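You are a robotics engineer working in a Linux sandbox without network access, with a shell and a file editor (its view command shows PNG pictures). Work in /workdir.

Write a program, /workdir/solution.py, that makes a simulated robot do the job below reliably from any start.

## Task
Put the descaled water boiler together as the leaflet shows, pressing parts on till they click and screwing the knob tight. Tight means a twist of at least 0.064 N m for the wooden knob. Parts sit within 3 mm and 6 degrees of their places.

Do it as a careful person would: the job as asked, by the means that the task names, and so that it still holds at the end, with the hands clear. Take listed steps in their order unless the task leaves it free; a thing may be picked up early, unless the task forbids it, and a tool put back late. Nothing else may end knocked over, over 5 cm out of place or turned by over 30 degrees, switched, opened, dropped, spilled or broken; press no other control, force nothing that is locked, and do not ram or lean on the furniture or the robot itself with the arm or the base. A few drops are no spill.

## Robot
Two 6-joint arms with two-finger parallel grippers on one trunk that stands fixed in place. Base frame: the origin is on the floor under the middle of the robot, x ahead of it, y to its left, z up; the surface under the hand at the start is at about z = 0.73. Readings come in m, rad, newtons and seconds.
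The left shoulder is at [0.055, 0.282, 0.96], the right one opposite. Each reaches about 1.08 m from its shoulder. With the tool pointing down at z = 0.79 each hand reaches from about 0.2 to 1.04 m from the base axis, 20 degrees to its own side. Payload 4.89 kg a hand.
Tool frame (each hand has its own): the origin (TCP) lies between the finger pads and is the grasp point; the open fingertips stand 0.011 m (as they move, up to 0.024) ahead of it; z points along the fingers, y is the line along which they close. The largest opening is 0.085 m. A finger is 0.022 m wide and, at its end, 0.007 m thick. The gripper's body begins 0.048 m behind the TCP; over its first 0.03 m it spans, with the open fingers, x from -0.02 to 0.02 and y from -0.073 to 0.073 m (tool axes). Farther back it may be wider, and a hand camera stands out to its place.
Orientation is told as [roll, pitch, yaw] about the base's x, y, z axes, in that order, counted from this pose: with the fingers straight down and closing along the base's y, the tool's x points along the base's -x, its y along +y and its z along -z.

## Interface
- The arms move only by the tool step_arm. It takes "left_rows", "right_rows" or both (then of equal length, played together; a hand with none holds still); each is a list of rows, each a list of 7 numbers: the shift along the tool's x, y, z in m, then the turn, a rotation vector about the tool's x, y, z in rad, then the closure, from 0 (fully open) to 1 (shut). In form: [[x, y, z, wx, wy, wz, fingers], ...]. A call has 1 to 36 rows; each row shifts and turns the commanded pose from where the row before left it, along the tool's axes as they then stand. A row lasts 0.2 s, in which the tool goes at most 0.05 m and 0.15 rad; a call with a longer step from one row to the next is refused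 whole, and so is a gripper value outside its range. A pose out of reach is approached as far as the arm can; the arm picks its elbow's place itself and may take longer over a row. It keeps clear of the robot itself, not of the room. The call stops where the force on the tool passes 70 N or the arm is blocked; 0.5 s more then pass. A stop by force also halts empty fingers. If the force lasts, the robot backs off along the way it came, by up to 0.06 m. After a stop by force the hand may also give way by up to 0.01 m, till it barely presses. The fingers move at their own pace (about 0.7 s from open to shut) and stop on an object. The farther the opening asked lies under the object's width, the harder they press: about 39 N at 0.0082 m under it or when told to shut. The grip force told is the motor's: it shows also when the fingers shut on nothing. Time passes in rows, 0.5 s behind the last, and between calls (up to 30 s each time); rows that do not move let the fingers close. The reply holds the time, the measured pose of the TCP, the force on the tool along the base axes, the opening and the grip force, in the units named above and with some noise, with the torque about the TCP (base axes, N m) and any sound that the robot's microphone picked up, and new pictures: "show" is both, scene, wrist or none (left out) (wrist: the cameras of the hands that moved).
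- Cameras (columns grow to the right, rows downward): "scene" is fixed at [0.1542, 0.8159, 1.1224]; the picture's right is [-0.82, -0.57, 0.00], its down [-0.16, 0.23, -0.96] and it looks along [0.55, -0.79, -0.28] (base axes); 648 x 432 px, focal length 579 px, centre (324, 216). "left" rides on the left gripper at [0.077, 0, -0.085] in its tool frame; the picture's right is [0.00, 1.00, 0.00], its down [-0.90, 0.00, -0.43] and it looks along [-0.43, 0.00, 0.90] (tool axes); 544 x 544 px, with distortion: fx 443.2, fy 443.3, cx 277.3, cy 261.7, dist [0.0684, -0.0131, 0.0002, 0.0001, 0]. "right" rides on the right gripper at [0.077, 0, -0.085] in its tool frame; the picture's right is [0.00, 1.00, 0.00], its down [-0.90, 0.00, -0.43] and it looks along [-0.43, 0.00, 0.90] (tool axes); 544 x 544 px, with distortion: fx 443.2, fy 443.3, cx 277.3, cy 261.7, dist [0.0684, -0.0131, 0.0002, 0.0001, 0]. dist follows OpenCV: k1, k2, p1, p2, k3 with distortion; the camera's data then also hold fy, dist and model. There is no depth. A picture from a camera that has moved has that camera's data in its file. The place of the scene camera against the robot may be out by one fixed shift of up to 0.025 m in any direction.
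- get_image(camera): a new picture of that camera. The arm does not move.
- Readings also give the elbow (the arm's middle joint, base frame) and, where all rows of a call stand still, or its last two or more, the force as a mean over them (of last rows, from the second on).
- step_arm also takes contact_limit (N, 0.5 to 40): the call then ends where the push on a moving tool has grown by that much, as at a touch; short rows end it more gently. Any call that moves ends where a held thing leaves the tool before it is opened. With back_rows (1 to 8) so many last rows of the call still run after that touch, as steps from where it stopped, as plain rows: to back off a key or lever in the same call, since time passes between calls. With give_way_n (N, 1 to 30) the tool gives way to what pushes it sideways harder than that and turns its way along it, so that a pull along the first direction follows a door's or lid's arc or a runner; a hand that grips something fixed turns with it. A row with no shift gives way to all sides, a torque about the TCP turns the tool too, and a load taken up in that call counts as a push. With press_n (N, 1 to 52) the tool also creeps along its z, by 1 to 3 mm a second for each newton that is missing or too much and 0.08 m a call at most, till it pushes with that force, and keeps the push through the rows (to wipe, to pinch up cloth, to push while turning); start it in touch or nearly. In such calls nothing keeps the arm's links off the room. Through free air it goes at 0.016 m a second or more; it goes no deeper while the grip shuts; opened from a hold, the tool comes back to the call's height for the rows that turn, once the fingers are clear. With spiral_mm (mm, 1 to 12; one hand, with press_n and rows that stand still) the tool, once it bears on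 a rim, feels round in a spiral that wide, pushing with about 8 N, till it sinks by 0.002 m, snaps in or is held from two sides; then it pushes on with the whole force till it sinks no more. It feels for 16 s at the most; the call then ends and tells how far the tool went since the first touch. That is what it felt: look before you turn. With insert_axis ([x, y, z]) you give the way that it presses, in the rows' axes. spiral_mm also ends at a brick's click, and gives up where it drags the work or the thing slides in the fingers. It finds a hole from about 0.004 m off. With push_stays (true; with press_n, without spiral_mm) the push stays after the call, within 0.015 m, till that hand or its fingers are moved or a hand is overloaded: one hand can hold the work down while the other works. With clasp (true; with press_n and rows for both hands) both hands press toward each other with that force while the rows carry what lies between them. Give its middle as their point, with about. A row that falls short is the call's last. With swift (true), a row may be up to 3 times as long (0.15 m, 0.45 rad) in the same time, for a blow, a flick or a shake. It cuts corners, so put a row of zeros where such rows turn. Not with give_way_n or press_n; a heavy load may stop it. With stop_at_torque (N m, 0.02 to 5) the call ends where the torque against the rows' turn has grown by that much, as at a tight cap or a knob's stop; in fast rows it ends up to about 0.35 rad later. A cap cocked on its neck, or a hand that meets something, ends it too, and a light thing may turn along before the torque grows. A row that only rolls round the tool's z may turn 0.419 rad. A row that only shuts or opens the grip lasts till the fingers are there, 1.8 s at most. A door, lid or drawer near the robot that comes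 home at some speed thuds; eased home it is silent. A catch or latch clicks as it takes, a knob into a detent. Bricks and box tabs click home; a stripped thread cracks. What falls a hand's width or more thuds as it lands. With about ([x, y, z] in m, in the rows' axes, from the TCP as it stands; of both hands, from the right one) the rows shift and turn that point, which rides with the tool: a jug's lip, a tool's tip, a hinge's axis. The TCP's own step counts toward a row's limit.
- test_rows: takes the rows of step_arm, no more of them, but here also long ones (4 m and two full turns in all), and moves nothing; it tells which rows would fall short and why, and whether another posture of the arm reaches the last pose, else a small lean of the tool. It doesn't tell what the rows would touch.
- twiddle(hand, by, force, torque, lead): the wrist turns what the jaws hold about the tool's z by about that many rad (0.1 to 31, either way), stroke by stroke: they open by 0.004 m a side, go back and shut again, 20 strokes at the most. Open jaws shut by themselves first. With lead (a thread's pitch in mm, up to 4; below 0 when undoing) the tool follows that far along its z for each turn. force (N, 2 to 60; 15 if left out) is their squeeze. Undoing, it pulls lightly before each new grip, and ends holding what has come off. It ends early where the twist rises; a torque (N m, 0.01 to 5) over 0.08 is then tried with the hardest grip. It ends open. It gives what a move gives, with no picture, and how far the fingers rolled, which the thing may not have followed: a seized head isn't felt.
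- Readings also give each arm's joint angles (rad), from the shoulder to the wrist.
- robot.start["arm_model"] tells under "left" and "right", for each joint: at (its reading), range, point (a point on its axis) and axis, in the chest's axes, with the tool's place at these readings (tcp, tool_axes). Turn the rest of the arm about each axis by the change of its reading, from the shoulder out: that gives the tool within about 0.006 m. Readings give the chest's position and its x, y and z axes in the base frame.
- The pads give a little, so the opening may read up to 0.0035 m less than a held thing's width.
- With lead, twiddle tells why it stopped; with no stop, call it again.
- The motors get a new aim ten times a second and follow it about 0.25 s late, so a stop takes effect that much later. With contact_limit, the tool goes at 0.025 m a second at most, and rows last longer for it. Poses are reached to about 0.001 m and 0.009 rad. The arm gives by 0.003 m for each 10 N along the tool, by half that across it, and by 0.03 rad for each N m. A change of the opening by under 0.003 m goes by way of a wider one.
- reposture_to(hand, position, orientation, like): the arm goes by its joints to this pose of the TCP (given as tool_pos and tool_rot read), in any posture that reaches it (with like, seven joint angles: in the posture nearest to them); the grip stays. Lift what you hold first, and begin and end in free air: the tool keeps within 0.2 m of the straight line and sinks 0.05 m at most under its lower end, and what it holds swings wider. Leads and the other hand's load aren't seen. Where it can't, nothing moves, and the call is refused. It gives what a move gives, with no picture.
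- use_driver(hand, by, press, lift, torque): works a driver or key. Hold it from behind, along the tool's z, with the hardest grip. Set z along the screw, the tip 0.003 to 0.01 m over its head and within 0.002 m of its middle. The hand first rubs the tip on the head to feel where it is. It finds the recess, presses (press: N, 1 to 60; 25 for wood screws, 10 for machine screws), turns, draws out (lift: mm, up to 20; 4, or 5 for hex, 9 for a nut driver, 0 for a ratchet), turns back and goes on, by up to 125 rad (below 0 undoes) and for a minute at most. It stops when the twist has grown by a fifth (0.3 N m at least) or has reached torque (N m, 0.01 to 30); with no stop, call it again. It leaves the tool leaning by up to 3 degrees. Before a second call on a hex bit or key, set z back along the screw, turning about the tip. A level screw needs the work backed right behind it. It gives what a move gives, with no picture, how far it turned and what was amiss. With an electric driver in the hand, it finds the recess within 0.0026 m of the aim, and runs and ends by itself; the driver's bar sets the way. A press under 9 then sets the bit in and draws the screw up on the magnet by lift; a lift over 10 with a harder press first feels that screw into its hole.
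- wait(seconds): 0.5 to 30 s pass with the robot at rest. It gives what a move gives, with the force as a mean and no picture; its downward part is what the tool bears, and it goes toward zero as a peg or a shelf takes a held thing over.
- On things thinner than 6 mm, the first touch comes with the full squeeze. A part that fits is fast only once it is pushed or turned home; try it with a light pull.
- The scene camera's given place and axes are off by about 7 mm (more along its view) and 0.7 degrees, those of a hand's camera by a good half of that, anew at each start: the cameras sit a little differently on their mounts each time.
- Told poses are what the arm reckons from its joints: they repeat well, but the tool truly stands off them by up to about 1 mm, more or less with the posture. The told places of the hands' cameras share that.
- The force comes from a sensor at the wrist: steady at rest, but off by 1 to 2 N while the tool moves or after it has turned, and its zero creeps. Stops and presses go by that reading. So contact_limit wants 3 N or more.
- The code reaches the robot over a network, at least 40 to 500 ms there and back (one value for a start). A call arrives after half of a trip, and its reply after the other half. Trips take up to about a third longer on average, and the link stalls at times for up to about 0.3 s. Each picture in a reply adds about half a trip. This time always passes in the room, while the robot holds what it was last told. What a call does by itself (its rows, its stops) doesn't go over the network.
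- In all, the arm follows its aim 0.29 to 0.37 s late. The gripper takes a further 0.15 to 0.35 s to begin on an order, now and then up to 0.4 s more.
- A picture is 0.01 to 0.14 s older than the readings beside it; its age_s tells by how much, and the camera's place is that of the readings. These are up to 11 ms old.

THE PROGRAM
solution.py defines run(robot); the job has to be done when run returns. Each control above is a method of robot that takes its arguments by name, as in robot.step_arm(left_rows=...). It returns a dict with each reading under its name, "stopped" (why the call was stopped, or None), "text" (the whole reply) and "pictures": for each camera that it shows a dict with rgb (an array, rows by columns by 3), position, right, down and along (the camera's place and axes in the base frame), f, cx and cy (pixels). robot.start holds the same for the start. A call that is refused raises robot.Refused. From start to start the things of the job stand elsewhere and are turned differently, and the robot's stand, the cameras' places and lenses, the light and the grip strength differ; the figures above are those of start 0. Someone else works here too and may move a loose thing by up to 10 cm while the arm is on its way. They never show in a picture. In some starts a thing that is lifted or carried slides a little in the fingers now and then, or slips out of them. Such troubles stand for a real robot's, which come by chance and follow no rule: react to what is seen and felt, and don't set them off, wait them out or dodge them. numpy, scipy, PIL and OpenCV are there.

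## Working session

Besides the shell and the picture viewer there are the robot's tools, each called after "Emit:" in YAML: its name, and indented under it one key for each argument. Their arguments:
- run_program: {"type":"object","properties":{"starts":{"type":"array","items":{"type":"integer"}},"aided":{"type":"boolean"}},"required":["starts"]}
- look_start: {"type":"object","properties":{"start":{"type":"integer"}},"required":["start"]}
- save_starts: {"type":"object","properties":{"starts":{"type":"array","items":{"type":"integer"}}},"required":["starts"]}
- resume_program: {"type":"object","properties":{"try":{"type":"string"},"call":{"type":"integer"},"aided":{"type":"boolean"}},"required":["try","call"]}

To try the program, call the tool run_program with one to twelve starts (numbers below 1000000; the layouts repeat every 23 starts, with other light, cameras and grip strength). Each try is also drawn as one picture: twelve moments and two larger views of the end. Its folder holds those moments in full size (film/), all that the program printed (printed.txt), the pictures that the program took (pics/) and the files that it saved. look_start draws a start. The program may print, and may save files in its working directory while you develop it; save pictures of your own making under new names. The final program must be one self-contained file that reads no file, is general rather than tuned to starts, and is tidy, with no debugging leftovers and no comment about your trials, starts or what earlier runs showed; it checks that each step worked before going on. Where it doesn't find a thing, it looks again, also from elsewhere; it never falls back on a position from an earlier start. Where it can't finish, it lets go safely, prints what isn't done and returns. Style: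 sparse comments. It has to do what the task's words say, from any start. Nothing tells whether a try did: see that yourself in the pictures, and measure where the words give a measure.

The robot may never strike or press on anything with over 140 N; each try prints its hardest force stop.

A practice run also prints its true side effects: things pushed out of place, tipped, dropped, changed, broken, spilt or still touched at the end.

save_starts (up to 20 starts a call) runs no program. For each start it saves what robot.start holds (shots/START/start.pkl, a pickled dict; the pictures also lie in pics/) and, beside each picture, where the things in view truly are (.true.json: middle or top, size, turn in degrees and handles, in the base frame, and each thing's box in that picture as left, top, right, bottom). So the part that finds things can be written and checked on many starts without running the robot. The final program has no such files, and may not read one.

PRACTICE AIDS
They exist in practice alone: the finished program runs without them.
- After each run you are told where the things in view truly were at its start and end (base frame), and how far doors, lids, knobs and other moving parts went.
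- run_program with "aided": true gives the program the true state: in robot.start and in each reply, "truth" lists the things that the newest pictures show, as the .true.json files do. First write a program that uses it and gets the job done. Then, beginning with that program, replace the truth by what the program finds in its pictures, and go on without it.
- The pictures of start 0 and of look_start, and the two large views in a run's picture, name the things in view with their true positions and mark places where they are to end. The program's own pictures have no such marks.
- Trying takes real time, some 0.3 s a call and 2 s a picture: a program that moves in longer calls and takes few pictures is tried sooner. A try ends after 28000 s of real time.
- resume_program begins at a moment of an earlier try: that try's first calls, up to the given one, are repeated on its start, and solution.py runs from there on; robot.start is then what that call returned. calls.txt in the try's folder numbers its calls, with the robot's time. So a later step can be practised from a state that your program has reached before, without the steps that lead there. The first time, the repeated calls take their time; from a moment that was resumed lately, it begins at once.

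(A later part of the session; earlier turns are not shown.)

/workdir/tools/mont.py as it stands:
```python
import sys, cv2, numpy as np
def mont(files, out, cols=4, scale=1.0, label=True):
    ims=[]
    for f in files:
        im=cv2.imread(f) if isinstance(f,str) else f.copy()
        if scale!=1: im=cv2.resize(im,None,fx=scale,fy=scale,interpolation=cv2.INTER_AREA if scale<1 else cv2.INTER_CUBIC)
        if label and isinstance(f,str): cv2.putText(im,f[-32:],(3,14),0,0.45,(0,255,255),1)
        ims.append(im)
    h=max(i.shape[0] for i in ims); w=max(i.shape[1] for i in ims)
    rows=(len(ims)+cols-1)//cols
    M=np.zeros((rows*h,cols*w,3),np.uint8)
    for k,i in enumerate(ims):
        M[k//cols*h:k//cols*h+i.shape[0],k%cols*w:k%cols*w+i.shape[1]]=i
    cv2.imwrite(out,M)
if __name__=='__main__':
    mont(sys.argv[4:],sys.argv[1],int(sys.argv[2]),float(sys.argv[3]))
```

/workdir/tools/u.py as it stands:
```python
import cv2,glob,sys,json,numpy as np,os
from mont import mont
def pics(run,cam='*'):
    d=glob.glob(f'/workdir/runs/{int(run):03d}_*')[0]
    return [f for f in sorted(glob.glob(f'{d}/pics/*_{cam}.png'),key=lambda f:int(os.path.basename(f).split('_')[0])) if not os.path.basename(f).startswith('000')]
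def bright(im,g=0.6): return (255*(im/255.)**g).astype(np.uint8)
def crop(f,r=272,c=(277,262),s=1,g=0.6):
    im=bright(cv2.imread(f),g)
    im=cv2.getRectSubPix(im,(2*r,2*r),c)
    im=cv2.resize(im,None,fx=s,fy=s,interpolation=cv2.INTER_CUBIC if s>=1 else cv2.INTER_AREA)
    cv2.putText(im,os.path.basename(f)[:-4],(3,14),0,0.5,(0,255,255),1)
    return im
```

```bash
cd /workdir && cat src/f_hand.py src/g_room.py src/h_grip.py
```

```text
# ---------------------------------------------------------------- arms

class Arm:
    """Closed-form kinematics in the elbow-up posture; the left arm is the right one mirrored."""

    def __init__(self, start, side):
        model = start["arm_model"][side]
        joints = [0, 1, 3, 4, 5, 6]
        point, axis = np.array(model["point"])[joints], np.array(model["axis"])[joints]
        self.flip = np.array([1.0, -1.0 if side == "left" else 1.0, 1.0])
        self.base = point[0] + start["chest position"]
        self.upper, self.fore = (norm(np.cross(point[i + 1] - point[i], axis[1])) for i in (1, 2))
        self.aside = abs((point[4] - point[0]) @ axis[1])
        self.wrist = abs((point[5] - point[3]) @ axis[4])
        self.tool = abs((model["tcp"] - point[4]) @ axis[5])
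        self.low, self.high = np.array(model["range"])[joints].T + [[0.12], [-0.12]]
        self.low[[2, 3, 4]] = 0.4, 0.0, 0.45
        self.high[[3, 4]] = 3.8, 2.7

    def joints(self, T):
        p, x, z = (T[..., :3, 3] - self.base) * self.flip, T[..., :3, 0] * self.flip, T[..., :3, 2] * self.flip
        w = p - self.tool * z
        q1 = np.arctan2(w[..., 1], w[..., 0]) - np.arcsin(np.minimum(self.aside / norm(w[..., :2]), 1))
        ahead = np.stack([np.cos(q1), np.sin(q1), 0 * q1], -1)
        side = np.cross(Z, ahead)
        link = unit(np.cross(z, side))
        w = w - self.wrist * link
        r, h = (w * ahead).sum(-1), w[..., 2]
        q3 = np.arccos(np.clip((r * r + h * h - self.upper ** 2 - self.fore ** 2) / (2 * self.upper * self.fore), -1, 1))
        q2 = np.arctan2(r, h) - np.arctan2(self.fore * np.sin(q3), self.upper + self.fore * np.cos(q3))
        q4 = q2 + q3 + np.arctan2(link[..., 2], (link * ahead).sum(-1))
        q5 = np.arccos(np.clip((z * side).sum(-1), -1, 1))
        q6 = np.arctan2((np.cross(x, link) * z).sum(-1), -(link * x).sum(-1))
        return np.stack([q1, q2, q3, q4, q5, q6], -1)

    def reaches(self, T):
        q = self.joints(T)
        return ((q > self.low) & (q < self.high)).all(-1)

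    def chain(self, q):
        """Elbow, forearm's end, the two wrist joints and the tool's pose."""
        ahead = level(q[0])
        side = np.cross(Z, ahead)
        pitch = q[3] - q[1] - q[2]
        link = ahead * np.cos(pitch) + Z * np.sin(pitch)
        z = side * np.cos(q[4]) + np.cross(side, link) * np.sin(q[4])
        x = rot(z * q[5]) @ -link
        steps = [self.upper * (ahead * np.sin(q[1]) + Z * np.cos(q[1])),
                 self.fore * (ahead * np.sin(q[1] + q[2]) + Z * np.cos(q[1] + q[2])),
                 self.aside * side, self.wrist * link, self.tool * z]
        pts = self.base + np.cumsum(steps, 0) * self.flip
        x, z = x * self.flip, z * self.flip
        return pts[:4], pose(pts[4], np.column_stack([x, np.cross(z, x), z]))


class Hand:
    def __init__(self, robot, side):
        self.robot, self.side = robot, side
        self.arm = Arm(robot.start, side)
        self.home = pose((0.4, 0.54 if side == "left" else -0.54, 1.08), DOWN)
        self.mount = Mount()
        self.sounds = ""
        self.read(robot.start)
        self.aim, self.opening = self.T, WIDE
        self.camera = inv(self.T) @ View(robot.start["pictures"][side], self.mount).told

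    def read(self, reply):
        R = Rotation.from_euler("xyz", reply[self.side + "_tool_rot"]).as_matrix() @ DOWN
        self.T = pose(reply[self.side + "_tool_pos"], R)
        self.force = np.array(reply[self.side + "_wrist_force"])
        self.torque = np.array(reply[self.side + "_ft_torque"])
        self.gap = reply[self.side + "_finger_gap"]
        self.stopped = reply["stopped"] or ""
        self.sounds += str(reply.get("heard") or "")
        self.reply = reply  #DEV

    def rows(self, targets, step=0.048, turn=0.145):
        closure = np.clip(1 - self.opening / WIDE, 0, 1)
        rows, T = [], self.aim
        for target in targets:
            d, w = target[:3, 3] - T[:3, 3], rotvec(inv(T) @ target)
            n = int(np.ceil(max(norm(d) / step, norm(w) / turn, 1)))
            rows += [[*(d @ T[:3, :3] @ rot(w * i / n) / n), *(w / n), closure] for i in range(n)]
            T = target
        return np.array(rows).tolist()

    def arrive(self, target):
        """Keeps track of the commanded pose, round which the measured one scatters."""
        if self.stopped:
            way = unit(target[:3, 3] - self.aim[:3, 3])
            target = shifted(target, way * (way @ (self.T - target)[:3, 3]))
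        off, twist = (self.T - target)[:3, 3], rotvec(inv(target) @ self.T)
        share = 0.4 if norm(off) < 2 * MM and norm(twist) < 0.015 else 1
        self.aim = shifted(target, share * off) @ pose(R=rot(share * twist))

    def move(self, *targets, step=0.048, turn=0.145, **options):
        """Gives why the move was stopped, if it was."""
        rows = self.rows(targets, step, turn)
        for i in range(0, len(rows), 36):
            self.read(self.robot.step_arm(**{self.side + "_rows": rows[i:i + 36]}, **options))
            if self.stopped:
                break
        log_move(self, targets[-1], rows, options)  #DEV
        self.arrive(targets[-1])
        return self.stopped

    def fingers(self, opening):
        self.opening = min(opening, WIDE)
        self.move(self.aim)

    def look(self, picture=None):
        view = View(picture or self.robot.get_image(camera=self.side)["pictures"][self.side], self.mount)
        view.tool, view.gap, view.told = self.T, self.gap, self.T @ self.camera
        view.between_fingers(self.T, self.gap)
        return view


# ---------------------------------------------------------------- free room

@functools.lru_cache
def gripper_points(width, opening):
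    """The fingertips as they close from opening to width, and the rest of the gripper, in the tool's frame."""
    inner, outer, tip = width / MM / 2, opening / MM / 2, finger_tip(width) / MM
    outline = [(s * x, tip - back) for s in (-1, 1) for x, back in ((7, 0), (9.9, 1.1), (11, 4), (11, 38))]
    tips = [np.array([(x, s * y, z) for x, z in outline for y in (inner, outer + 6.8)]) for s in (-1, 1)]
    fingers = finger_blocks(opening)
    barrel = np.vstack([ring(0, 40, z, 10)[0] for z in (-102, -200)])
    rest = [box((-20, 20), (-38, 38), (-102, -48)), box((-20, 20), (-75, 75), (-93, -70)), barrel,
            box((-56, -30), (-20, 20), (-120, -83)), slab([(63, -95), (89, -84), (99, -105), (75, -116), (30, -135)], 16)]
    return skin(tips + fingers[1::3], 3), skin(rest + fingers[2::3], 11)


def arm_points(arm, T):
    """The undersides of the forearm and the wrist."""
    joints = arm.chain(arm.joints(T))[0]
    centres = np.vstack([joints[1:]] + [dotted(a, b, 0.05)[0] for a, b in zip(joints, joints[1:])])
    under = np.vstack([ring(0, r, z, 0.03)[0] for r, z in ((0.025, -0.06), (0.06, -0.03))])
    return (centres[:, None] + under).reshape(-1, 3)


class Ground:
    """How high things stand on the table, on a grid of 1 mm. Unmodelled things stand beyond x = far."""

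    CORNER = np.array([0.0, -0.95])

    def __init__(self, things, far):
        self.far = far
        heights = np.zeros((1400, 1900), np.uint8)
        pieces = [apply(T, piece) for shape, T in things for piece in shape.pieces]
        for piece in sorted(pieces, key=lambda p: p[:, 2].max()):
            top = int(np.clip(np.ceil((piece[:, 2].max() - TABLE) / MM - 0.3), 0, 255))
            cv2.fillConvexPoly(heights, cv2.convexHull(np.int32((piece[:, :2] - self.CORNER)[:, ::-1] / MM + 0.5)), top)
        self.near, self.wide = (cv2.dilate(heights, cv2.getStructuringElement(cv2.MORPH_ELLIPSE, (n, n))) for n in (5, 17))

    def height(self, pts, grid):
        cells = np.clip(np.rint((pts[..., :2] - self.CORNER) / MM).astype(int), 0, np.array(grid.shape) - 1)
        return TABLE + grid[cells[..., 0], cells[..., 1]] * MM

    def room(self, pts, grid=None):
        return (pts[..., 2] - self.height(pts, self.wide if grid is None else grid)).min(-1)

    def intrusion(self, pts):
        """How deep the points dip into the space where the unmodelled things may be."""
        beyond = pts[pts[:, 0] > self.far]
        return (TABLE + np.minimum(1.7 * (beyond[:, 0] - self.far), 0.28) - beyond[:, 2]).max(initial=0)

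    def open_spots(self, area):
        """The roomiest flat spot in each third of the area."""
        pts = box(*(np.arange(area[:, i].min(), area[:, i].max(), 5 * MM) for i in (0, 1)), [0])
        pts[:, 2] = self.height(pts, self.near)
        flat = cv2.distanceTransform(np.uint8(self.wide == self.near), cv2.DIST_L2, 5)
        free = cv2.distanceTransform(np.uint8(self.near < 10), cv2.DIST_L2, 5)
        low = cv2.distanceTransform(np.uint8(self.near < 50), cv2.DIST_L2, 5)
        room = self.height(pts, np.minimum(np.minimum(2.5 * flat, free), 0.7 * low)) - TABLE
        room = np.minimum(np.minimum(room, -2 * outside(area, pts)), 0.08) - 0.1 * pts[:, 0]
        third = np.digitize(pts[:, 1], np.percentile(pts[:, 1], (33, 67)))
        return [pts[np.where(third == i, room, -1).argmax()] for i in range(3)]

    def path(self, arm, start, goal, pts, margin=0.02):
        """Poses along the joints' straight way, raised over whatever is in between."""
        a, b = arm.joints(start), arm.joints(goal)
        rough = [arm.chain(q)[1] for q in np.linspace(a, b, 9)]
        steps = [inv(p) @ q for p, q in zip(rough, rough[1:])]
        n = 8 * max(max(norm(s[:3, 3]) / 0.042, norm(rotvec(s)) / 0.14) for s in steps)
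        poses = [arm.chain(q)[1] for q in np.linspace(a, b, int(n) + 2)]
        clouds = [np.vstack([apply(T, pts), arm_points(arm, T)]) for T in poses]
        depth = np.array([self.intrusion(c) for c in clouds])
        lifts = np.maximum([margin - self.room(c) for c in clouds], depth - np.linspace(depth[0], depth[-1], len(depth)))
        if norm((goal - start)[:2, 3]) > 0.1:
            lifts = np.maximum(lifts, [TABLE + 0.155 - c[:, 2].min() for c in clouds])
        z = np.array([T[2, 3] for T in poses]) + ndimage.maximum_filter1d(np.maximum(lifts, 0), 3)
        z = np.minimum(np.maximum.accumulate(z), np.maximum.accumulate(z[::-1])[::-1])
        return [shifted(T, (h - T[2, 3]) * Z) for T, h in zip(poses, z)] + [goal]


# ---------------------------------------------------------------- choosing grips

PLAY = 9 * MM


@functools.cache
def holds(side, tilt, flip):
    """Tool poses in the part's frame, those whose pads bear best first, each with its cost."""
    R = rot(Y * tilt * DEG) @ DOWN @ rot(Z * np.pi * flip)
    tips = box(np.arange(-20, 21), [0], np.arange(-8, 20, 0.5)) * MM
    q = side.patch @ R - tips[:, None]
    inside = np.minimum(11 * MM - abs(q[..., 0]), 13 * MM - abs(q[..., 2] + 13 * MM))
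    bearing = np.clip(inside / (2 * MM) + 0.25, 0, 1).mean(1)
    costs = side.cost + 2.5 * (1 - bearing) + 20 * abs(tips[:, 0]) + 10 * tips[:, 2]
    order = [i for i in np.argsort(costs) if bearing[i] > 0.25]
    return side.T[:3, :3] @ R, apply(side.T, (tips[order] - finger_tip(side.width) * Z) @ R.T), costs[order]


class Grip:
    def __init__(self, cost, part, hold, width):
        self.cost, self.part, self.hold, self.width = cost, part, hold, width
        self.tool = part @ hold
        self.tips, self.rest = gripper_points(width, width + PLAY)

    def clear_of(self, ground, tool):
        return ground.room(apply(tool, self.tips), ground.near) > 0.8 * MM and ground.room(apply(tool, self.rest)) > 4 * MM


def depth_along(kind, down):
    return (kind.shape.corners @ down).max()


def grips(kind, T, ground, down, depth, lean):
    """Ways to take the part and set it down with its side down lowest, the gripper reaching depth that way at most."""
    found = []
    spins = kind.spins[:12] if kind.round and abs(down[2]) > 0.99 else kind.spins
    if kind.round and abs(T[2, 2]) < 0.9:
        T = T @ pose(R=rot(Z * heading(T[2, :2])))
    for spin, side, tilt, flip in itertools.product(spins, kind.sides, range(-180, 180, 15), (0, 1)):
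        part = T @ spin
        R, places, costs = holds(side, tilt, flip)
        now, then = -part[2, :3] @ R, down @ R
        if now[2] < np.cos(63 * DEG) or then[2] < np.cos(lean + DEG) or max(abs(now[1]), abs(then[1])) > 0.45:
            continue
        pts = np.vstack(gripper_points(side.width, side.width + PLAY))
        allowed = np.ones(len(places), bool)
        for d, limit in ((-part[2, :3], depth_along(kind, -part[2, :3]) - MM), (down, depth)):
            allowed &= places @ d + (pts @ (d @ R)).max() < limit
        awkward = 0.6 * (np.arccos(min(now[2], 1)) ** 3 + np.arccos(min(then[2], 1)) ** 3) + 4 * (now[1] ** 2 + then[1] ** 2)
        apart = pts[(abs(pts[:, 1]) > side.width / 2 + 2 * MM) | (pts[:, 2] < -0.03)]
        apart = np.vstack([apart - now * up for up in np.arange(0, 0.031, 0.003)])
        for i in np.flatnonzero(allowed)[:120:4]:
            grip = Grip(costs[i] + awkward, part, pose(places[i], R), side.width)
            if grip.clear_of(ground, grip.tool) and not kind.shape.meets(apply(grip.hold, apart)):
                grip.cost += 0.4 * (ground.room(apply(grip.tool, grip.tips)) < 0)
                found.append(grip)
                break
    return sorted(found, key=lambda g: g.cost)


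def strain(arm, tool, ground):
    """How unhandy this tool pose is for the arm; infinite where it cannot be had."""
    if not arm.reaches(np.array([tool, shifted(tool, max(TABLE + 0.24 - tool[2, 3], 0.05) * Z)])).all():
        return np.inf
    q, links = arm.joints(tool), arm_points(arm, tool)
    if ground.room(links) < 0.01:
        return np.inf
    cloud = np.vstack([links, apply(tool, gripper_points(0.02, 0.03)[1])])
    return (12 * ground.intrusion(cloud) + 0.01 * q[5] ** 4 + 0.3 * (q[4] - np.pi / 2) ** 2 + 0.6 * max(1.5 - q[2], 0) ** 2
            + 0.5 * max(-tool[2, 0], 0))


class Plan:
    """Which hand takes a part how, and where to: its seat, or a handier place on the table."""

    def __init__(self, cost=np.inf, hand=None, grip=None, goal=None, direct=True):
        self.cost, self.hand, self.grip, self.goal, self.direct = cost, hand, grip, goal, direct


def takes(hands, options, ground):
    found = [(grip.cost + strain(hand.arm, grip.tool, ground), hand, grip) for grip in options[:60] for hand in hands]
    return sorted((take for take in found if take[0] < np.inf), key=lambda take: take[0])


def direct_plan(kind, T, hands, ground, body):
    plan = Plan()
    for cost, hand, grip in takes(hands, grips(kind, T, ground, -Z, -kind.floor, kind.lean), ground):
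        for spin in kind.spins[::2 if kind.round else 1] if cost < plan.cost else ():
            total = cost + strain(hand.arm, body @ kind.seat @ spin @ grip.hold, ground)
            if total < plan.cost:
                plan = Plan(total, hand, grip, kind.seat @ spin)
    return plan


def detour_plan(kind, T, hands, ground, body, spots):
    plan = Plan()
    for rank, down in enumerate(kind.rests[:2]):
        options = takes(hands, grips(kind, T, ground, down, depth_along(kind, down) + kind.drop, 60 * DEG), ground)[:30]
        upright = kind.round and abs(down[2]) > 0.99
        for spot in spots:
            onward = None
            for yaw in np.arange(12) * np.pi / 6:
                there = resting(kind, down, yaw, spot, spot[2])
                puts = [(cost + strain(hand.arm, there @ grip.hold, ground), hand, grip) for cost, hand, grip in options
                        if cost < plan.cost and grip.clear_of(ground, shifted(there @ grip.hold, (kind.drop + MM) * Z))]
                cost, hand, grip = min(puts, key=lambda put: put[0], default=(np.inf, None, None))
                if cost < plan.cost:
                    if onward is None or not upright:
                        onward = min(direct_plan(kind, there, hands, ground, body).cost, 8 + 2 * rank)
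                    if cost + onward + 1 < plan.cost:
                        plan = Plan(cost + onward + 1, hand, grip, there, False)
    return plan
```

```bash
cd /workdir && cat src/i_job.py dev/rec.py
```

```text
# ---------------------------------------------------------------- what is where

class Bench:
    def __init__(self, robot):
        self.robot = robot
        self.hands = [Hand(robot, side) for side in ("left", "right")]
        self.body = self.table = self.area = None
        self.boards, self.views, self.fitted = [], [], []
        self.loose = {}
        self.far = 0.7

    def boiler(self, shape=BODY, T=None):
        T = self.body if T is None else T
        return [] if T is None else [(shape, T)] + [(kind.shape, T @ kind.seat) for kind in self.fitted]

    def parts(self, without=None):
        return [(kind.shape, T) for kind, T in self.loose.items() if kind is not without]

    def ground(self, without=None):
        return Ground(self.boards + self.boiler(BULK) + self.parts(without), self.far)

    def level_at(self, point):
        on_board = any(outside(apply(T, shape.corners), point) < 0 for shape, T in self.boards)
        return BOARD_TOP if on_board else TABLE

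    def levels_near(self, point):
        return {self.level_at(point + 0.012 * level(a)) for a in np.arange(8) * np.pi / 4}

    def handiest(self, point):
        return min(self.hands, key=lambda hand: norm(hand.arm.base - point))

    def go(self, hand, goal, load=np.zeros((0, 3)), alone=True):
        other = self.hands[hand is self.hands[0]]
        if alone and norm((other.T - other.home)[:3, 3]) > 0.03:
            self.go(other, other.home, alone=False)
        gaps = sorted((round(hand.gap, 3), round(hand.opening or hand.gap, 3)))
        pts = np.vstack([*gripper_points(*gaps), load])
        if hand.move(*self.ground().path(hand.arm, hand.aim, goal, pts)):
            raise Trouble(f"the {hand.side} hand was stopped on its way: {hand.stopped}")
        if norm((hand.T - goal)[:3, 3]) > 2 * MM:
            hand.move(goal, contact_limit=6)

    def survey(self, shift=0.0):
        """Pictures of the whole table, both hands sweeping side by side."""
        self.views = []
        for x, y in ((0.72, 0), (0.72, 0.21), (0.52, 0.21), (0.52, 0), (0.52, -0.21), (0.72, -0.21)):
            goals = [pose((x + shift, y + side, 1.08), DOWN) for side in (0.22, -0.22)]
            rows = {}
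            for hand, goal in zip(self.hands, goals):
                hand.opening = WIDE
                rows[hand.side + "_rows"] = hand.rows([goal])
            n = max(map(len, rows.values()))
            reply = self.robot.step_arm(**{name: r + [[0.0] * 7] * (n - len(r)) for name, r in rows.items()})
            for hand, goal in zip(self.hands, goals):
                hand.read(reply)
                hand.arrive(goal)
                self.views.append(hand.look())

    def first_look(self):
        starts = [hand.look(self.robot.start["pictures"][hand.side]) for hand in self.hands]
        self.survey()
        for i, view in enumerate(starts):
            calibrate([view] + self.views[i::2], reaches=(30, 20, 12, 8, 5, 3, 2))
        self.table = find_table(self.views)
        self.body = find_body(BODY, self.views)[1]
        self.boards = find_boards(self.views, self.boiler(BULK))
        self.area = np.vstack([apply(T, shape.corners) for shape, T in self.boards])
        self.far = np.mean([T[0, 3] for _, T in self.boards]) + 0.13
        note('boards', [show(T) for _, T in self.boards], 'body', show(self.body))  #DEV
        self.spot_all()
        for hand in self.hands[::-1]:
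            self.see_body(hand, first=True)

    def look_round(self, shift):
        for hand in sorted(self.hands, key=lambda hand: -norm((hand.T - hand.home)[:3, 3])):
            self.go(hand, hand.home, alone=False)
        self.survey(shift)

    def spot_all(self):
        self.loose = {}
        for kind in (FILTER, TUBE, LID, HANDLE, KNOB, LENS, COVER):
            if kind not in self.fitted:
                self.spot(kind, self.views)

    def spot(self, kind, views, shun=()):
        """Looks for the part in the pictures and notes where it lies."""
        self.loose.pop(kind, None)
        screens = self.boiler(BULK) + self.parts()
        spots = candidates(kind, views, TABLE + 0.02, screens, self.table, self.area)
        if kind is TUBE:
            spots = [apply(T, PEG + 0.05 * Z) for shape, T in self.boards if shape is LID_BOARD] + spots
        top = 0.36
        for point in spots:
            near = seeing(views, point, self.boiler(BULK))
            if top > 0.55 or not near or any(norm((point - p)[:2]) < 0.02 for p in shun):
                continue
            span = 0.3 * np.ptp(kind.shape.corners, axis=0).max() + 0.008
            fits = identify(kind, point, [self.level_at(point)], near, span, self.boiler())
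            score, T = max(fits, key=lambda fit: fit[0])
            score *= colour_match(kind, T, near) * (1 if len(near) > 1 else 0.85)
            note('spot', kind.name, point, round(score, 2), len(near))  #DEV
            if score > top:
                top, self.loose[kind] = score, T
        return kind in self.loose

    def close_views(self, hand, point, rise, count):
        """Pictures of a point from several sides."""
        ground, pts = self.ground(), np.vstack(gripper_points(WIDE, WIDE))
        ahead, options, views = unit((point - hand.arm.base) * (1, 1, 0)), [], []
        roll = hand.arm.joints(hand.T)[5]
        for lean, turn in itertools.product((0, 0.3, 0.6), np.arange(16) * np.pi / 8):
            R = rot(np.cross(ahead, Z) * lean) @ rot(Z * turn) @ DOWN
            T = pose(point - rise * R[:, 2], R)
            lift = max(0.03 - ground.room(apply(T, pts)), ground.intrusion(apply(T, pts)), 0)
            T = shifted(T, lift * Z)
            if hand.arm.reaches(np.array([T, shifted(T, 0.06 * Z)])).all():
                eye = (T @ hand.camera)[:3, 3]
                hidden = point[2] < TABLE + 0.1 and any(
                    shape.hides(apply(inv(place), point + ring(0, 0.015, 0, 1)[0]), apply(inv(place), eye)).mean() > 0.3
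                    for shape, place in self.boiler())
                options.append((3 * lean + 8 * lift + 3 * hidden + 0.15 * abs(hand.arm.joints(T)[5] - roll), T, eye))
        if not options:
            raise Trouble(f"the {hand.side} hand cannot get a view")
        hand.opening = WIDE
        for _ in range(count):
            _, T, _ = min(options, key=lambda o: o[0] + 25 * sum(max(0.115 - norm(o[2] - v.eye), 0) for v in views))
            self.go(hand, T)
            views.append(hand.look())
        return views

    def track_body(self, views, others=()):
        """Updates the body's pose if it is still about where it was."""
        others = [*self.boiler()[1:], *others]
        T = refine(BODY, self.body, views, (2, 2, 0.01, 0.01, 0.01, 1.5), (8, 5, 3, 2, 1.5), others)
        score = support(BODY, T, views, others)
        note('body', views[0].name, round(score, 2), ((T - self.body)[:2, 3] / MM).round(1), round(rotvec(inv(self.body) @ T)[2] / DEG, 1))  #DEV
        keep(views, BODY, T, others)  #DEV
        if score > 0.42:
            self.body = T
        return score > 0.42

    def see_body(self, hand, first=False):
        for rise in (0.11, 0.11, 0.22, 0.11):
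            views = self.close_views(hand, self.body[:3, 3] + 0.14 * Z, rise, 3 if first else 2)
            if not self.track_body(views):
                score, T = find_body(BODY, views)
                note('body search', round(score, 2), show(T))  #DEV
                if score > 0.35:
                    self.body = T
            elif rise < 0.2:
                if first:
                    self.body = calibrate(views, self.body)
                return
        raise Trouble("the body is not to be seen")

    def see_part(self, kind):
        """Measures from close by how the part lies, searching for it if it is not where it was."""
        shun = []
        for shift in (None, None, 0.0, None, -0.06, None):
            if shift is not None and not self.spot(kind, self.views, shun) or kind not in self.loose and shift is not None:
                self.look_round(shift)
                shun = []
                self.spot_all()
            if kind not in self.loose:
                continue
            point = apply(self.loose[kind], kind.shape.middle)
            views = self.close_views(self.handiest(point), point, 0.05 + 0.6 * np.ptp(kind.shape.corners, axis=0).max(), 2)
            fits = identify(kind, point, self.levels_near(point), views, 0.008, self.boiler())
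            score, T = max(fits, key=lambda fit: fit[0])
            note('close', kind.name, views[0].name, sorted({(round(a, 2), round(U[2, 2], 1)) for a, U in fits})[::-1][:5], round(colour_match(kind, T, views), 2), show(T), against_truth(kind, T))  #DEV
            keep(views, kind.shape, T)  #DEV
            if score * colour_match(kind, T, views) > 0.42:
                self.loose[kind] = T
                return score
            shun.append(point)
            self.spot(kind, views)
        raise Trouble(f"the {kind.name} is not to be found")


# ---------------------------------------------------------------- the job

class Job(Bench):
    def plan(self, kind):
        ground, T = self.ground(kind), self.loose[kind]
        plan = direct_plan(kind, T, self.hands, ground, self.body)
        note('direct', kind.name, round(plan.cost, 2))  #DEV
        if plan.cost > 3:
            detour = detour_plan(kind, T, self.hands, ground, self.body, ground.open_spots(self.area))
            note('detour', round(detour.cost, 2), detour.hand and show(detour.goal))  #DEV
            plan = min(plan, detour, key=lambda p: p.cost)
        note('plan', plan.hand and (plan.hand.side, (plan.grip.hold[:3, 3] / MM).round(1), plan.grip.hold[:3, 2].round(2), plan.grip.tool[:3, 2].round(2), plan.grip.tool[:3, 0].round(2)))  #DEV
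        return plan

    def pick(self, kind, hand, grip, score):
        """Takes the part up; gives its pose in the tool's frame."""
        hand.opening = grip.width + PLAY
        self.go(hand, shifted(grip.tool, 0.03 * Z))
        view = hand.look()
        T = refine(kind.shape, grip.part, [view], (3, 3, 0.01, 0.01, 0.01, 0.01 if kind.round else 1.5), (8, 5, 3, 2))
        note('hover', view.name, round(support(kind.shape, T, [view], self.boiler()), 2), ((T - grip.part)[:2, 3] / MM).round(1))  #DEV
        keep([view], kind.shape, T)  #DEV
        if support(kind.shape, T, [view], self.boiler()) < 0.5 * score:
            raise Trouble(f"the {kind.name} has moved")
        tool = T @ grip.hold
        hand.move(shifted(tool, 0.025 * Z), tool, contact_limit=5)
        if hand.T[2, 3] - tool[2, 3] > 2.5 * MM:
            raise Trouble(f"the fingers met something at the {kind.name}")
        hand.fingers(0)
        if abs(hand.gap - grip.width + MM) > 3 * MM:
            raise Trouble(f"the fingers missed the {kind.name}")
        off = inv(hand.T) @ tool
        held = pose(off[:3, 3] * (1, 0, 1), rot(rotvec(off) * Y)) @ inv(grip.hold)
        del self.loose[kind]
        if hand.move(shifted(hand.aim, 0.035 * Z), step=0.012):
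            raise Trouble(f"the {kind.name} did not come along")
        return held

    def in_hand(self, kind, hand, held, view):
        """The part's pose in the tool's frame, as the picture shows it."""
        at = hand.T @ pose((0, 0, finger_tip(hand.gap) - 8 * MM))
        T = refine(kind.shape, hand.T @ held, [view], (1, 0.3, 0.4, 0.2, 0.7, 0.3), (8, 5, 3, 2), at=at)
        D = inv(at) @ T @ inv(hand.T @ held) @ at  #DEV
        note('in hand', view.name, round(support(kind.shape, T, [view]), 2), (D[:3, 3] / MM).round(1), (rotvec(D) / DEG).round(1), against_truth(kind, T))  #DEV
        keep([view], kind.shape, T)  #DEV
        return inv(hand.T) @ T

    def release(self, hand, away):
        hand.fingers(hand.gap + PLAY)
        hand.move(shifted(hand.aim, 0.035 * away), step=0.012)

    def put_down(self, kind, hand, held, goal):
        self.go(hand, shifted(goal @ inv(held), 0.015 * Z), apply(held, kind.shape.corners))
        held = self.in_hand(kind, hand, held, hand.look())
        tool = goal @ inv(held)
        hand.move(shifted(tool, 0.008 * Z))
        hand.move(shifted(tool, -0.003 * Z), step=1.2 * MM, contact_limit=3)
        self.loose[kind] = goal
        self.release(hand, Z)

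    def present(self, kind, hand, held, seat):
        """Brings the part to just above its place, checking the body and the grip on the way."""
        high = max(0.155 - apply(seat, kind.shape.corners)[:, 2].min(), kind.entry + 0.03)
        for aside, up in ((kind.aside, high), (0, kind.entry + 4 * MM)):
            tool = self.body @ shifted(seat, (aside, 0, up)) @ inv(held)
            if up == high:
                self.go(hand, tool, apply(held, kind.shape.corners))
            elif hand.move(shifted(tool, kind.aside * self.body[:3, 0]), tool, contact_limit=4):
                raise Trouble(f"the {kind.name} met something on its way")
            view = hand.look()
            held = self.in_hand(kind, hand, held, view)
            if not self.track_body([view], [(kind.shape, hand.T @ held)]):
                note('BODY LOST')  #DEV
        return held

    def insert(self, kind, hand, held, seat):
        """Feels for the opening and lets the part in as far as the fingers allow."""
        tool = self.body @ seat @ inv(held)
        lowest = apply(inv(held), np.vstack(gripper_points(round(hand.gap, 3), round(hand.gap + PLAY, 3))))[:, 2].min()
        low = max(0.141 - seat[2, 3] - lowest, MM) if kind in (FILTER, COVER, LENS) else MM
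        for r, a in [(0, 0)] + [(r, a) for r, n in ((0.9, 6), (1.8, 10)) for a in np.arange(n) * 2 * np.pi / n]:
            aside = r * MM * level(a)
            hand.move(shifted(tool, aside + (kind.entry + 2.5 * MM) * Z))
            hand.move(shifted(tool, aside + low * Z), step=0.8 * MM, contact_limit=3)
            over = hand.T[2, 3] - tool[2, 3]
            note('probe', r, round(a, 1), 'over', round(over / MM, 1), 'low', round(low / MM, 1), ((hand.T - tool)[:2, 3] / MM).round(1), hand.sounds)  #DEV
            if hand.gap < 0.005:
                raise Trouble(f"the {kind.name} slipped out")
            if not hand.stopped or over < kind.entry - 3 * MM or kind is KNOB:
                return
        raise Trouble(f"the {kind.name} does not go in")

    def push(self, hand, level):
        """Presses down, harder each time, till the part snaps; the tool is then at about that level."""
        for force in (10, 22, 38):
            if "snap" not in hand.sounds:
                hand.move(shifted(hand.aim, (level - hand.aim[2, 3] - force * 0.6 * MM) * Z), step=1.2 * MM, contact_limit=force)
                note('push', force, round((hand.T[2, 3] - level) / MM, 1), hand.sounds)  #DEV
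        return "snap" in hand.sounds

    def press(self, kind, hand):
        point = apply(self.body @ kind.seat, kind.press) + finger_tip(0) * Z
        ground = self.ground()
        tool = min((pose(point, self.body[:3, :3] @ rot(Z * a) @ DOWN) for a in (0, np.pi)),
                   key=lambda T: strain(hand.arm, T, ground))
        self.loose[kind] = shifted(self.body @ kind.seat, kind.entry * Z)
        self.go(hand, shifted(tool, (kind.entry + 0.025) * Z))
        del self.loose[kind]
        view = hand.look()
        self.track_body([view], [(kind.shape, self.body @ kind.seat)])
        T = refine(kind.shape, self.body @ kind.seat, [view], (0.2, 0.2, 5, 0.5, 0.5, 0.5), (12, 8, 5, 3, 2), self.boiler())  #DEV
        note('sits', view.name, round(support(kind.shape, T, [view], self.boiler()), 2), ((inv(self.body @ kind.seat) @ T)[:3, 3] / MM).round(1))  #DEV
        keep([view], kind.shape, T, self.boiler())  #DEV
        tool[:3, 3] = apply(self.body @ kind.seat, kind.press) + finger_tip(0) * Z
        hand.fingers(0)
        hand.move(shifted(tool, 5 * MM * Z), contact_limit=4)
        done = self.push(hand, tool[2, 3])
        hand.move(shifted(hand.aim, 0.04 * Z))
        return done

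    def screw(self, hand):
        for _ in range(5):
            hand.read(self.robot.twiddle(hand=hand.side, by=20, lead=0.8, force=30, torque=0.12))
            note('twiddle', (hand.T[:3, 3] - self.body[:3, 3]) / MM, hand.stopped, hand.reply.get('fingers rolled'), hand.sounds)  #DEV
            if hand.stopped:
                break
        hand.aim, hand.opening = hand.T, hand.gap
        return bool(hand.stopped)

    def put_on(self, kind, hand, held, seat):
        held = self.present(kind, hand, held, seat)
        hand.sounds = ""
        self.insert(kind, hand, held, seat)
        if kind is KNOB:
            done = self.screw(hand)
        else:
            done = "snap" in hand.sounds or kind.press is None and self.push(hand, (self.body @ seat @ inv(held))[2, 3])
        self.release(hand, -hand.T[:3, 2])
        if not (done or kind.press is not None and self.press(kind, hand)):
            raise Trouble(f"the {kind.name} did not go home")
        self.fitted.append(kind)

    def fit(self, kind):
        score = self.see_part(kind)
        plan = self.plan(kind)
        if plan.hand is None:
            raise Trouble(f"there is no way to take the {kind.name}")
        held = self.pick(kind, plan.hand, plan.grip, score)
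        if plan.direct:
            self.put_on(kind, plan.hand, held, plan.goal)
        else:
            self.put_down(kind, plan.hand, held, plan.goal)

    def back_off(self):
        for hand in self.hands:
            if hand.T[2, 3] < 1.0:
                self.release(hand, Z)


def run(robot):
    job = Job(robot)
    job.first_look()
    for kind in KINDS:
        for _ in range(4):
            if kind not in job.fitted:
                try:
                    job.fit(kind)
                except Trouble as trouble:
                    print(trouble)
                    note('TROUBLE', trouble)  #DEV
                    job.back_off()
    for hand in job.hands:
        job.go(hand, hand.home, alone=False)
    verdict(job)  #DEV

import pickle, time
np.set_printoptions(precision=4, suppress=True, linewidth=200, legacy='1.25')
NM = dict(zip(KINDS, ['scale filter', 'steam tube', 'water boiler handle', 'switch cover', 'lamp lens', 'water boiler lid', 'wooden knob']))
_look = Hand.look
_n = [0]; _truth = {}; _t = [0.0]; _log = []; _kept = []
def look(self, picture=None):
    truth = None
    if picture is None:
        r = self.robot.get_image(camera=self.side); picture = r["pictures"][self.side]; truth = r.get('truth')
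    _truth.update({t['name']: t for t in truth or []})
    v = _look(self, picture)
    d = dict(picture); d['rgb'] = cv2.imencode('.png', d['rgb'])[1]
    pickle.dump(dict(pic=d, side=self.side, tool=self.T, gap=self.gap, camera=self.camera, offset=self.mount.offset, truth=truth), open(f'v{_n[0]:03d}.pkl', 'wb'))
    v.name = _n[0]; _n[0] += 1
    return v
Hand.look = look
def note(*a):
    if not _log: _log.append(open('log.txt', 'w'))
    print(f'{_t[0]:.0f}', *a, file=_log[0], flush=True)
def show(T): return f"{T[:3,3]} {Rotation.from_matrix(T[:3,:3]).as_euler('ZYZ',degrees=True).round(1) if T[2,2] < 0.9999 else round(heading(T[:3,0]) / DEG, 1)}"
def log_move(h, target, rows, options):
    _t[0] = h.reply['time_s']
    note('   mv', h.side[0], len(rows), options.get('contact_limit', ''), h.T[:3, 3], 'err', ((h.T - target)[:3, 3] / MM).round(1), round(1000 * norm(rotvec(inv(target) @ h.T))), 'F', h.force.round(0), 'gap', round(h.gap / MM, 1), h.stopped[11:75], h.reply.get('heard') or '')
def against_truth(kind, T):
    t = _truth.get(NM[kind])
    return '' if t is None else f"TRUTH {((apply(T, kind.shape.middle) - t['centre']) / MM).round(1)} tilt {np.arccos(np.clip(T[2, 2], -1, 1)) / DEG:.1f}/{t['tilt']}"
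def keep(views, shape, T, others=()):
    name = next((k.name for k in KINDS if k.shape is shape), 'body')
    _kept.extend((v.name, name, T, v.mount.offset) for v in views)
    pickle.dump(_kept, open('kept.pk', 'wb'))
def verdict(job):
    print('fitted', len(job.fitted), 'pics', _n[0], 'cpu', round(time.process_time()))
```

```bash
cd /workdir && grep -v "  mv" runs/011_start1/log.txt | grep -v " spot " | cut -c1-210 | head -90
```

```text
0 boards ['[0.6014 0.2971 0.73  ] 0.5', '[ 0.602  -0.2417  0.73  ] 0.9'] body [0.6539 0.0332 0.73  ] -94.0
63 body 14 0.58 [ 0.2 -1.1] 0.4
86 body 17 0.66 [0.6 1.8] -0.5
94 close scale filter 20 [(0.72, 0.4), (0.28, -0.0), (0.24, 0.3), (0.24, 0.0), (0.21, 0.4)] 1 [0.6086 0.1886 0.7404] [103.6  69.4  -0.3] TRUTH [0.7 1.5 1.3] tilt 69.4/69
94 direct scale filter 1.01
94 plan ('left', array([-8.9,  0. , 66.7]), array([ 0.71,  0.  , -0.71]), array([ 0.1 , -0.4 , -0.91]), array([-0.21,  0.89, -0.41]))
99 hover 22 0.67 [0.  1.1]
111 in hand 23 0.59 [ 0.2  0.1 -0.1] [ 0. -0.  0.] TRUTH [0.6 1.4 2.3] tilt 0.2/1
111 body 23 0.69 [-0.   0.2] 0.3
114 in hand 24 0.61 [ 0.1  0.  -0.1] [ 0.  0. -0.] TRUTH [0.6 1.  1.8] tilt 0.3/1
114 body 24 0.68 [-0.3 -0. ] -0.2
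119 probe 0 0 over 36.5 low 35.4 [0.3 0.5] 
128 body 25 0.66 [ 0.2 -0.3] -0.1
128 sits 25 0.61 [0.1 0.  0.4]
136 push 10 0.1 
139 push 22 0.1 
144 push 38 0.1 
144 TROUBLE the scale filter did not go home
158 close scale filter 26 [(0.11, 0.0), (0.08, 0.1), (0.08, -0.0), (0.07, 0.0), (0.06, 0.4)] 0.06 [0.6171 0.2557 0.7542] [-102.4   89.3  -62. ] TRUTH [-53.8 161.3 -74.7] tilt 89.3/1
168 close scale filter 28 [(0.1, 0.0), (0.09, -0.0), (0.08, 0.0), (0.07, 0.0), (0.06, 0.1)] 0.06 [0.618  0.2605 0.7546] [-101.7   89.4  -61.8] TRUTH [-52.6 165.9 -74.4] tilt 89.4/1
168 TROUBLE the scale filter is not to be found
180 close scale filter 30 [(0.09, -0.0), (0.08, 0.1), (0.08, 0.0), (0.07, 0.0), (0.06, 0.4)] 0.06 [0.6168 0.2608 0.7549] [-99.7  90.2 -61.4] TRUTH [-52.6 165.9 -74.6] tilt 90.2/1
190 close scale filter 32 [(0.08, -0.0), (0.07, 0.1), (0.07, -0.0), (0.06, 0.4), (0.06, 0.0)] 0.06 [0.5964 0.1912 0.739 ] [  79.8   90.1 -177.6] TRUTH [-53.4 159.5 -76.9] tilt 90.1/1
190 TROUBLE the scale filter is not to be found
202 close scale filter 34 [(0.1, -0.0), (0.08, 0.0), (0.07, 0.0), (0.06, 0.4), (0.06, 0.0)] 0.06 [0.6231 0.2604 0.7538] [-102.5   90.5  -59.5] TRUTH [-47.7 166.1 -76.1] tilt 90.5/1
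211 close scale filter 36 [(0.12, 0.0), (0.08, 0.0), (0.07, 0.0), (0.06, 0.4), (0.06, -0.0)] 0.06 [0.6171 0.2565 0.7537] [-101.7   88.5  -61.8] TRUTH [-53.4 161.9 -74.8] tilt 88.5/1
211 TROUBLE the scale filter is not to be found
221 close steam tube 38 [(0.67, 1.0), (0.33, 0.1), (0.32, -0.1), (0.18, -0.0), (0.17, 0.0)] 0.96 [0.5339 0.2075 0.7386] 0.0 TRUTH [0.8 1.4 1.1] tilt 0.1/0
221 direct steam tube 0.1
221 plan ('left', array([  0.,   0., 109.]), array([ 0.,  0., -1.]), array([ 0.,  0., -1.]), array([-0.97,  0.26, -0.  ]))
224 hover 40 0.78 [-0.2 -0.3]
233 in hand 41 0.68 [-0. -0.  0.] [ 0. -0. -0.] TRUTH [1.2 1.3 1. ] tilt 0.2/0
233 body 41 0.62 [0.7 0.2] -0.1
238 in hand 42 0.54 [-0.2  0.1  0. ] [-0.1 -0.3 -0. ] TRUTH [0.8 1.2 1. ] tilt 0.3/0
238 body 42 0.37 [-0.1 -0.2] 0.0
238 BODY LOST
244 probe 0 0 over 4.2 low 1.0 [0.1 0. ] 
246 push 10 4.2 
248 push 22 4.1 
253 push 38 3.9 
255 TROUBLE the steam tube did not go home
266 close steam tube 43 [(0.21, -0.1), (0.18, -0.0), (0.17, 0.1), (0.13, 0.0), (0.11, 1.0)] 0.04 [0.5425 0.2539 0.7466] [-97.4  93.9  -0.1] TRUTH [-118.2  204.9  -62.9] tilt 93.9/0
275 close steam tube 45 [(0.41, 0.0), (0.38, 1.0), (0.38, -0.0), (0.23, -0.1), (0.21, -0.1)] 0.11 [0.5485 0.4922 0.7322] [-0.3 89.5 -0. ] TRUTH [-54.  493.9 -73.4] tilt 89.5/0
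286 close steam tube 47 [(0.44, -0.0), (0.41, 0.0), (0.33, -0.0), (0.23, 1.0), (0.22, 0.0)] 0.54 [0.6318 0.4361 0.7382] [ 0.3 90.   0. ] TRUTH [ 29.3 438.3 -67.8] tilt 90.0/0
295 close steam tube 49 [(0.46, -0.0), (0.44, 0.0), (0.32, -0.0), (0.25, 0.0), (0.23, 1.0)] 1 [0.9085 0.2903 0.7398] [98.3 90.9  0.1] TRUTH [247.1 343.3 -67. ] tilt 90.9/0
295 direct steam tube inf
295 detour 5.98 [0.5048 0.1812 0.738 ] 0.0
295 plan ('left', array([ 19.8,   0. , 100.8]), array([-0.87,  0.  , -0.5 ]), array([ 0.07, -0.51, -0.86]), array([-0.12,  0.85, -0.51]))
300 hover 51 0.22 [-0.1  1.8]
300 TROUBLE the steam tube has moved
309 close steam tube 52 [(0.29, 0.0), (0.27, 0.1), (0.26, -0.0), (0.26, -0.1), (0.2, 1.0)] 1 [0.9046 0.2833 0.7363] [83.4 89.1  0. ] TRUTH [256.5 336.4 -68.9] tilt 89.1/0
318 close steam tube 54 [(0.17, 0.0), (0.16, -0.0), (0.15, -0.1), (0.14, 0.1), (0.11, 1.0)] 0.04 [0.7482 0.2047 0.736 ] [-98.8  88.9   0. ] TRUTH [ 86.4 155.8 -69. ] tilt 88.9/0
327 close steam tube 56 [(0.13, 1.0), (0.1, -0.0), (0.09, 0.1), (0.09, -0.0)] 0.03 [0.5373 0.2158 0.7386] -0.0 TRUTH [-116.5  217.5  -15.9] tilt 0.4/0
337 close steam tube 58 [(0.46, -0.0), (0.43, 0.0), (0.41, -0.0), (0.39, 0.0), (0.24, 1.0)] 0.41 [0.6313 0.4358 0.7364] [ 0.5 90.1 -0. ] TRUTH [ 28.8 438.3 -69.7] tilt 90.1/0
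337 TROUBLE the steam tube is not to be found
349 close steam tube 60 [(0.2, -0.0), (0.18, -0.0), (0.16, 0.0), (0.14, 0.0), (0.12, 1.0)] 0.05 [0.5418 0.2545 0.746 ] [-96.6  92.5  -0.1] TRUTH [-118.1  205.3  -62.3] tilt 92.5/0
358 close steam tube 62 [(0.44, 0.0), (0.41, -0.0), (0.37, 1.0), (0.21, -0.0)] 0.08 [0.553  0.4922 0.7332] [-0.3 89.8 -0.1] TRUTH [-49.5 494.  -72.6] tilt 89.8/0
370 close steam tube 64 [(0.44, -0.0), (0.42, 0.0), (0.4, 0.0), (0.37, -0.0), (0.24, 1.0)] 0.43 [0.6313 0.436  0.7363] [ 0.4 90.  -0. ] TRUTH [ 28.8 438.4 -69.7] tilt 90.0/0
370 TROUBLE the steam tube is not to be found
386 close handle 66 [(0.56, 0.0), (0.42, 0.0), (0.3, 0.0), (0.29, 0.0), (0.26, -0.0)] 1 [ 0.5097 -0.0915  0.7482] [  0.7  89.5 -90.2] TRUTH [ 0.5 -0.4 -0.7] tilt 89.5/90
386 direct handle 1.86
386 plan ('right', array([128.1, -13. ,  90.7]), array([-0.02,  0.71, -0.71]), array([-0.7 ,  0.01, -0.71]), array([-0.71,  0.01,  0.7 ]))
393 hover 68 0.52 [-0.1 -0. ]
402 in hand 69 0.47 [-0.9  0.  -0.1] [-0.1  0.9  0.1] TRUTH [ 0.6 -0.6  1. ] tilt 1.0/1
402 body 69 0.22 [ 0.  -0.8] 0.3
402 BODY LOST
410 TROUBLE the handle met something on its way
435 close handle 70 [(0.14, 0.0), (0.12, 0.0), (0.11, -0.0), (0.1, 0.0), (0.09, -0.0)] 0.57 [ 0.7081 -0.2293  0.7503] [-150.    89.7  -89.7] TRUTH [-69.1 -36.    0.2] tilt 89.7/90
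444 close handle 72 [(0.55, -0.0), (0.45, -0.0), (0.38, -0.0), (0.3, 0.0), (0.27, -0.0)] 1 [ 0.5459 -0.1971  0.75  ] [-28.6  90.6  90.2] TRUTH [-0.  -1.1 -0.5] tilt 90.6/90
444 direct handle 4.78
444 detour 4.33 [ 0.4332 -0.3137  0.75  ] [-0. 90. 90.]
444 plan ('right', array([127.8,  13.8,  82. ]), array([-0., -1., -0.]), array([-0.01,  0.01, -1.  ]), array([-0.89,  0.45,  0.01]))
453 hover 74 0.42 [ 0.6 -0.1]
461 in hand 75 0.4 [ 0.1 -0.4 -0.1] [ 0.  -0.6  0. ] TRUTH [-0.  -1.  -0.2] tilt 89.6/90
473 close handle 76 [(0.59, 0.0), (0.35, -0.0), (0.34, 0.0), (0.27, -0.0), (0.21, -0.0)] 1 [ 0.4339 -0.314   0.7501] [ 0.1 90.  89.4] TRUTH [ 0.2 -0.9 -0.9] tilt 90.0/90
473 direct handle 2.91
473 plan ('right', array([128. ,  11.4,  89.7]), array([-0.03, -0.5 , -0.87]), array([-0.87, -0.03, -0.5 ]), array([-0.5 , -0.01,  0.87]))
479 hover 78 0.49 [0.6 0.2]
491 in hand 79 0.36 [-1.2 -0.2 -0.5] [ 0.4  0.8 -0.3] TRUTH [ 2.4 -1.1  1.4] tilt 1.0/5
491 body 79 0.32 [-1.8 -0.1] -1.2
491 BODY LOST
498 in hand 80 0.37 [-0.4  0.1 -0.1] [0.1 0.8 0. ] TRUTH [ 1.9 -0.3  0.9] tilt 0.6/4
498 body 80 0.24 [-2.2 -0. ] -0.5
498 BODY LOST
500 probe 0 0 over 17.9 low 1.0 [-0.1 -0.3] 
503 probe 0.9 0.0 over 17.9 low 1.0 [0.7 0.2] 
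506 probe 0.9 1.0 over 18.5 low 1.0 [0.7 1. ] 
508 probe 0.9 2.1 over 17.7 low 1.0 [-0.4  0.7] 
511 probe 0.9 3.1 over 17.8 low 1.0 [-1.2  0.6] 
514 probe 0.9 4.2 over 17.7 low 1.0 [-0.6 -0.3] 
```

```bash
cd /workdir && cat tools/L.py; cat build.sh; ls runs/011_start1 | head -20; grep -c . runs/011_start1/calls.txt; grep -n snap runs/011_start*/log.txt | cut -c1-200 | head -30
```

```text
import glob,pickle,json,os,sys,time
for f in sorted(glob.glob('/workdir/src/*.py')): exec(compile(open(f).read(),f,'exec'))
from mont import mont
from u import bright
np.set_printoptions(precision=4,suppress=True,linewidth=200)
def rundir(n,s=None): return sorted(glob.glob(f'/workdir/runs/{int(n):03d}_start{"*" if s is None else s}'))[0]
def load(d,stored=True):
    M={'left':Mount(),'right':Mount()}; V=[]
    for f in sorted(glob.glob(d+'/v*.pkl')):
        p=pickle.load(open(f,'rb')); pic=dict(p['pic']); pic['rgb']=cv2.imdecode(pic['rgb'],1)
        v=View(pic,M[p['side']]); v.tool,v.gap,v.told=p['tool'],p['gap'],p['tool']@p['camera']; v.side=p['side']; v.truth={t['name']:t for t in p['truth'] or []}; v.name=int(f[-7:-4])
        if 'between_fingers' in dir(v): v.between_fingers(p['tool'],p['gap'])
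        if stored: M[p['side']].offset=p['offset']
        V.append(v)
    return V
def truth(s):
    out={}
    for k in range(s%23,40,23):
      for f in glob.glob(f'/workdir/shots/{s if s<40 else k}/pics/*.true.json'):
        d=json.load(open(f))
        for t in (d if isinstance(d,list) else d['things']): out.setdefault(t['name'],t)
    return out
def overlay(v,shape,T,size=300,g=0.6,pad=12,dots=True):
    pts,uv,n=v.edges_of(shape,T)
    if len(uv)==0: return np.zeros((size,size,3),np.uint8)
    c=(uv.min(0)+uv.max(0))/2; r=(uv.max(0)-uv.min(0)).max()/2+pad; s=size/2/r
    M=np.array([[s,0,size/2-s*c[0]],[0,s,size/2-s*c[1]]])
    im=cv2.warpAffine(bright(v.rgb[...,::-1],g),M,(size,size),flags=cv2.INTER_CUBIC)
    if dots:
        for p in uv: cv2.circle(im,tuple(np.int32((M@[*p,1])*16)),10,(0,255,0),-1,cv2.LINE_AA,4)
    cv2.putText(im,str(getattr(v,'name','')),(3,14),0,0.5,(0,255,255),1)
    return im
def show(T): return f"{T[:3,3]} {Rotation.from_matrix(T[:3,:3]).as_euler('xyz',degrees=True).round(1)}"
def oldviews(run):
    from u import pics
    M={'left':Mount(),'right':Mount()}
    M['left'].offset=nudge(np.array([-0.1,-4.15,6.05,0.33,-0.31,-0.35])); M['right'].offset=nudge(np.array([-3.03,-2.55,2.56,-0.04,-0.06,-0.04]))
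    out={}
    for f in pics(run):
        n,c=os.path.basename(f)[:-4].split('_')
        if c in M:
            j=json.load(open(f[:-4]+'.json')); j['rgb']=cv2.imread(f)[...,::-1]
            out[int(n)]=View(j,M[c]); out[int(n)].name=n
    return out
NM=dict(zip(KINDS,['scale filter','steam tube','water boiler handle','switch cover','lamp lens','water boiler lid','wooden knob']))
#!/bin/bash
cd /workdir; cat src/*.py "$@" > solution.py
calls.txt
film
film.png
kept.pk
log.txt
pics
printed.txt
solution.py
v000.pkl
v001.pkl
v002.pkl
v003.pkl
v004.pkl
v005.pkl
v006.pkl
v007.pkl
v008.pkl
v009.pkl
v010.pkl
v011.pkl
592
runs/011_start1/log.txt:1033:1400 twiddle [ -0.7285  -0.486  202.1692] the grip shut on nothing 2.443 snap, thud, thud, thud
runs/011_start3/log.txt:744:1112    mv l 13 22 [0.7391 0.1157 0.9064] err [ 0.2 -0.1 13.1] 2 F [-2.  0.  1.] gap 27.6 row 13 (left hand): the force on the tool changed by as much as  snap
runs/011_start3/log.txt:745:1112 push 22 -0.1 snap
```

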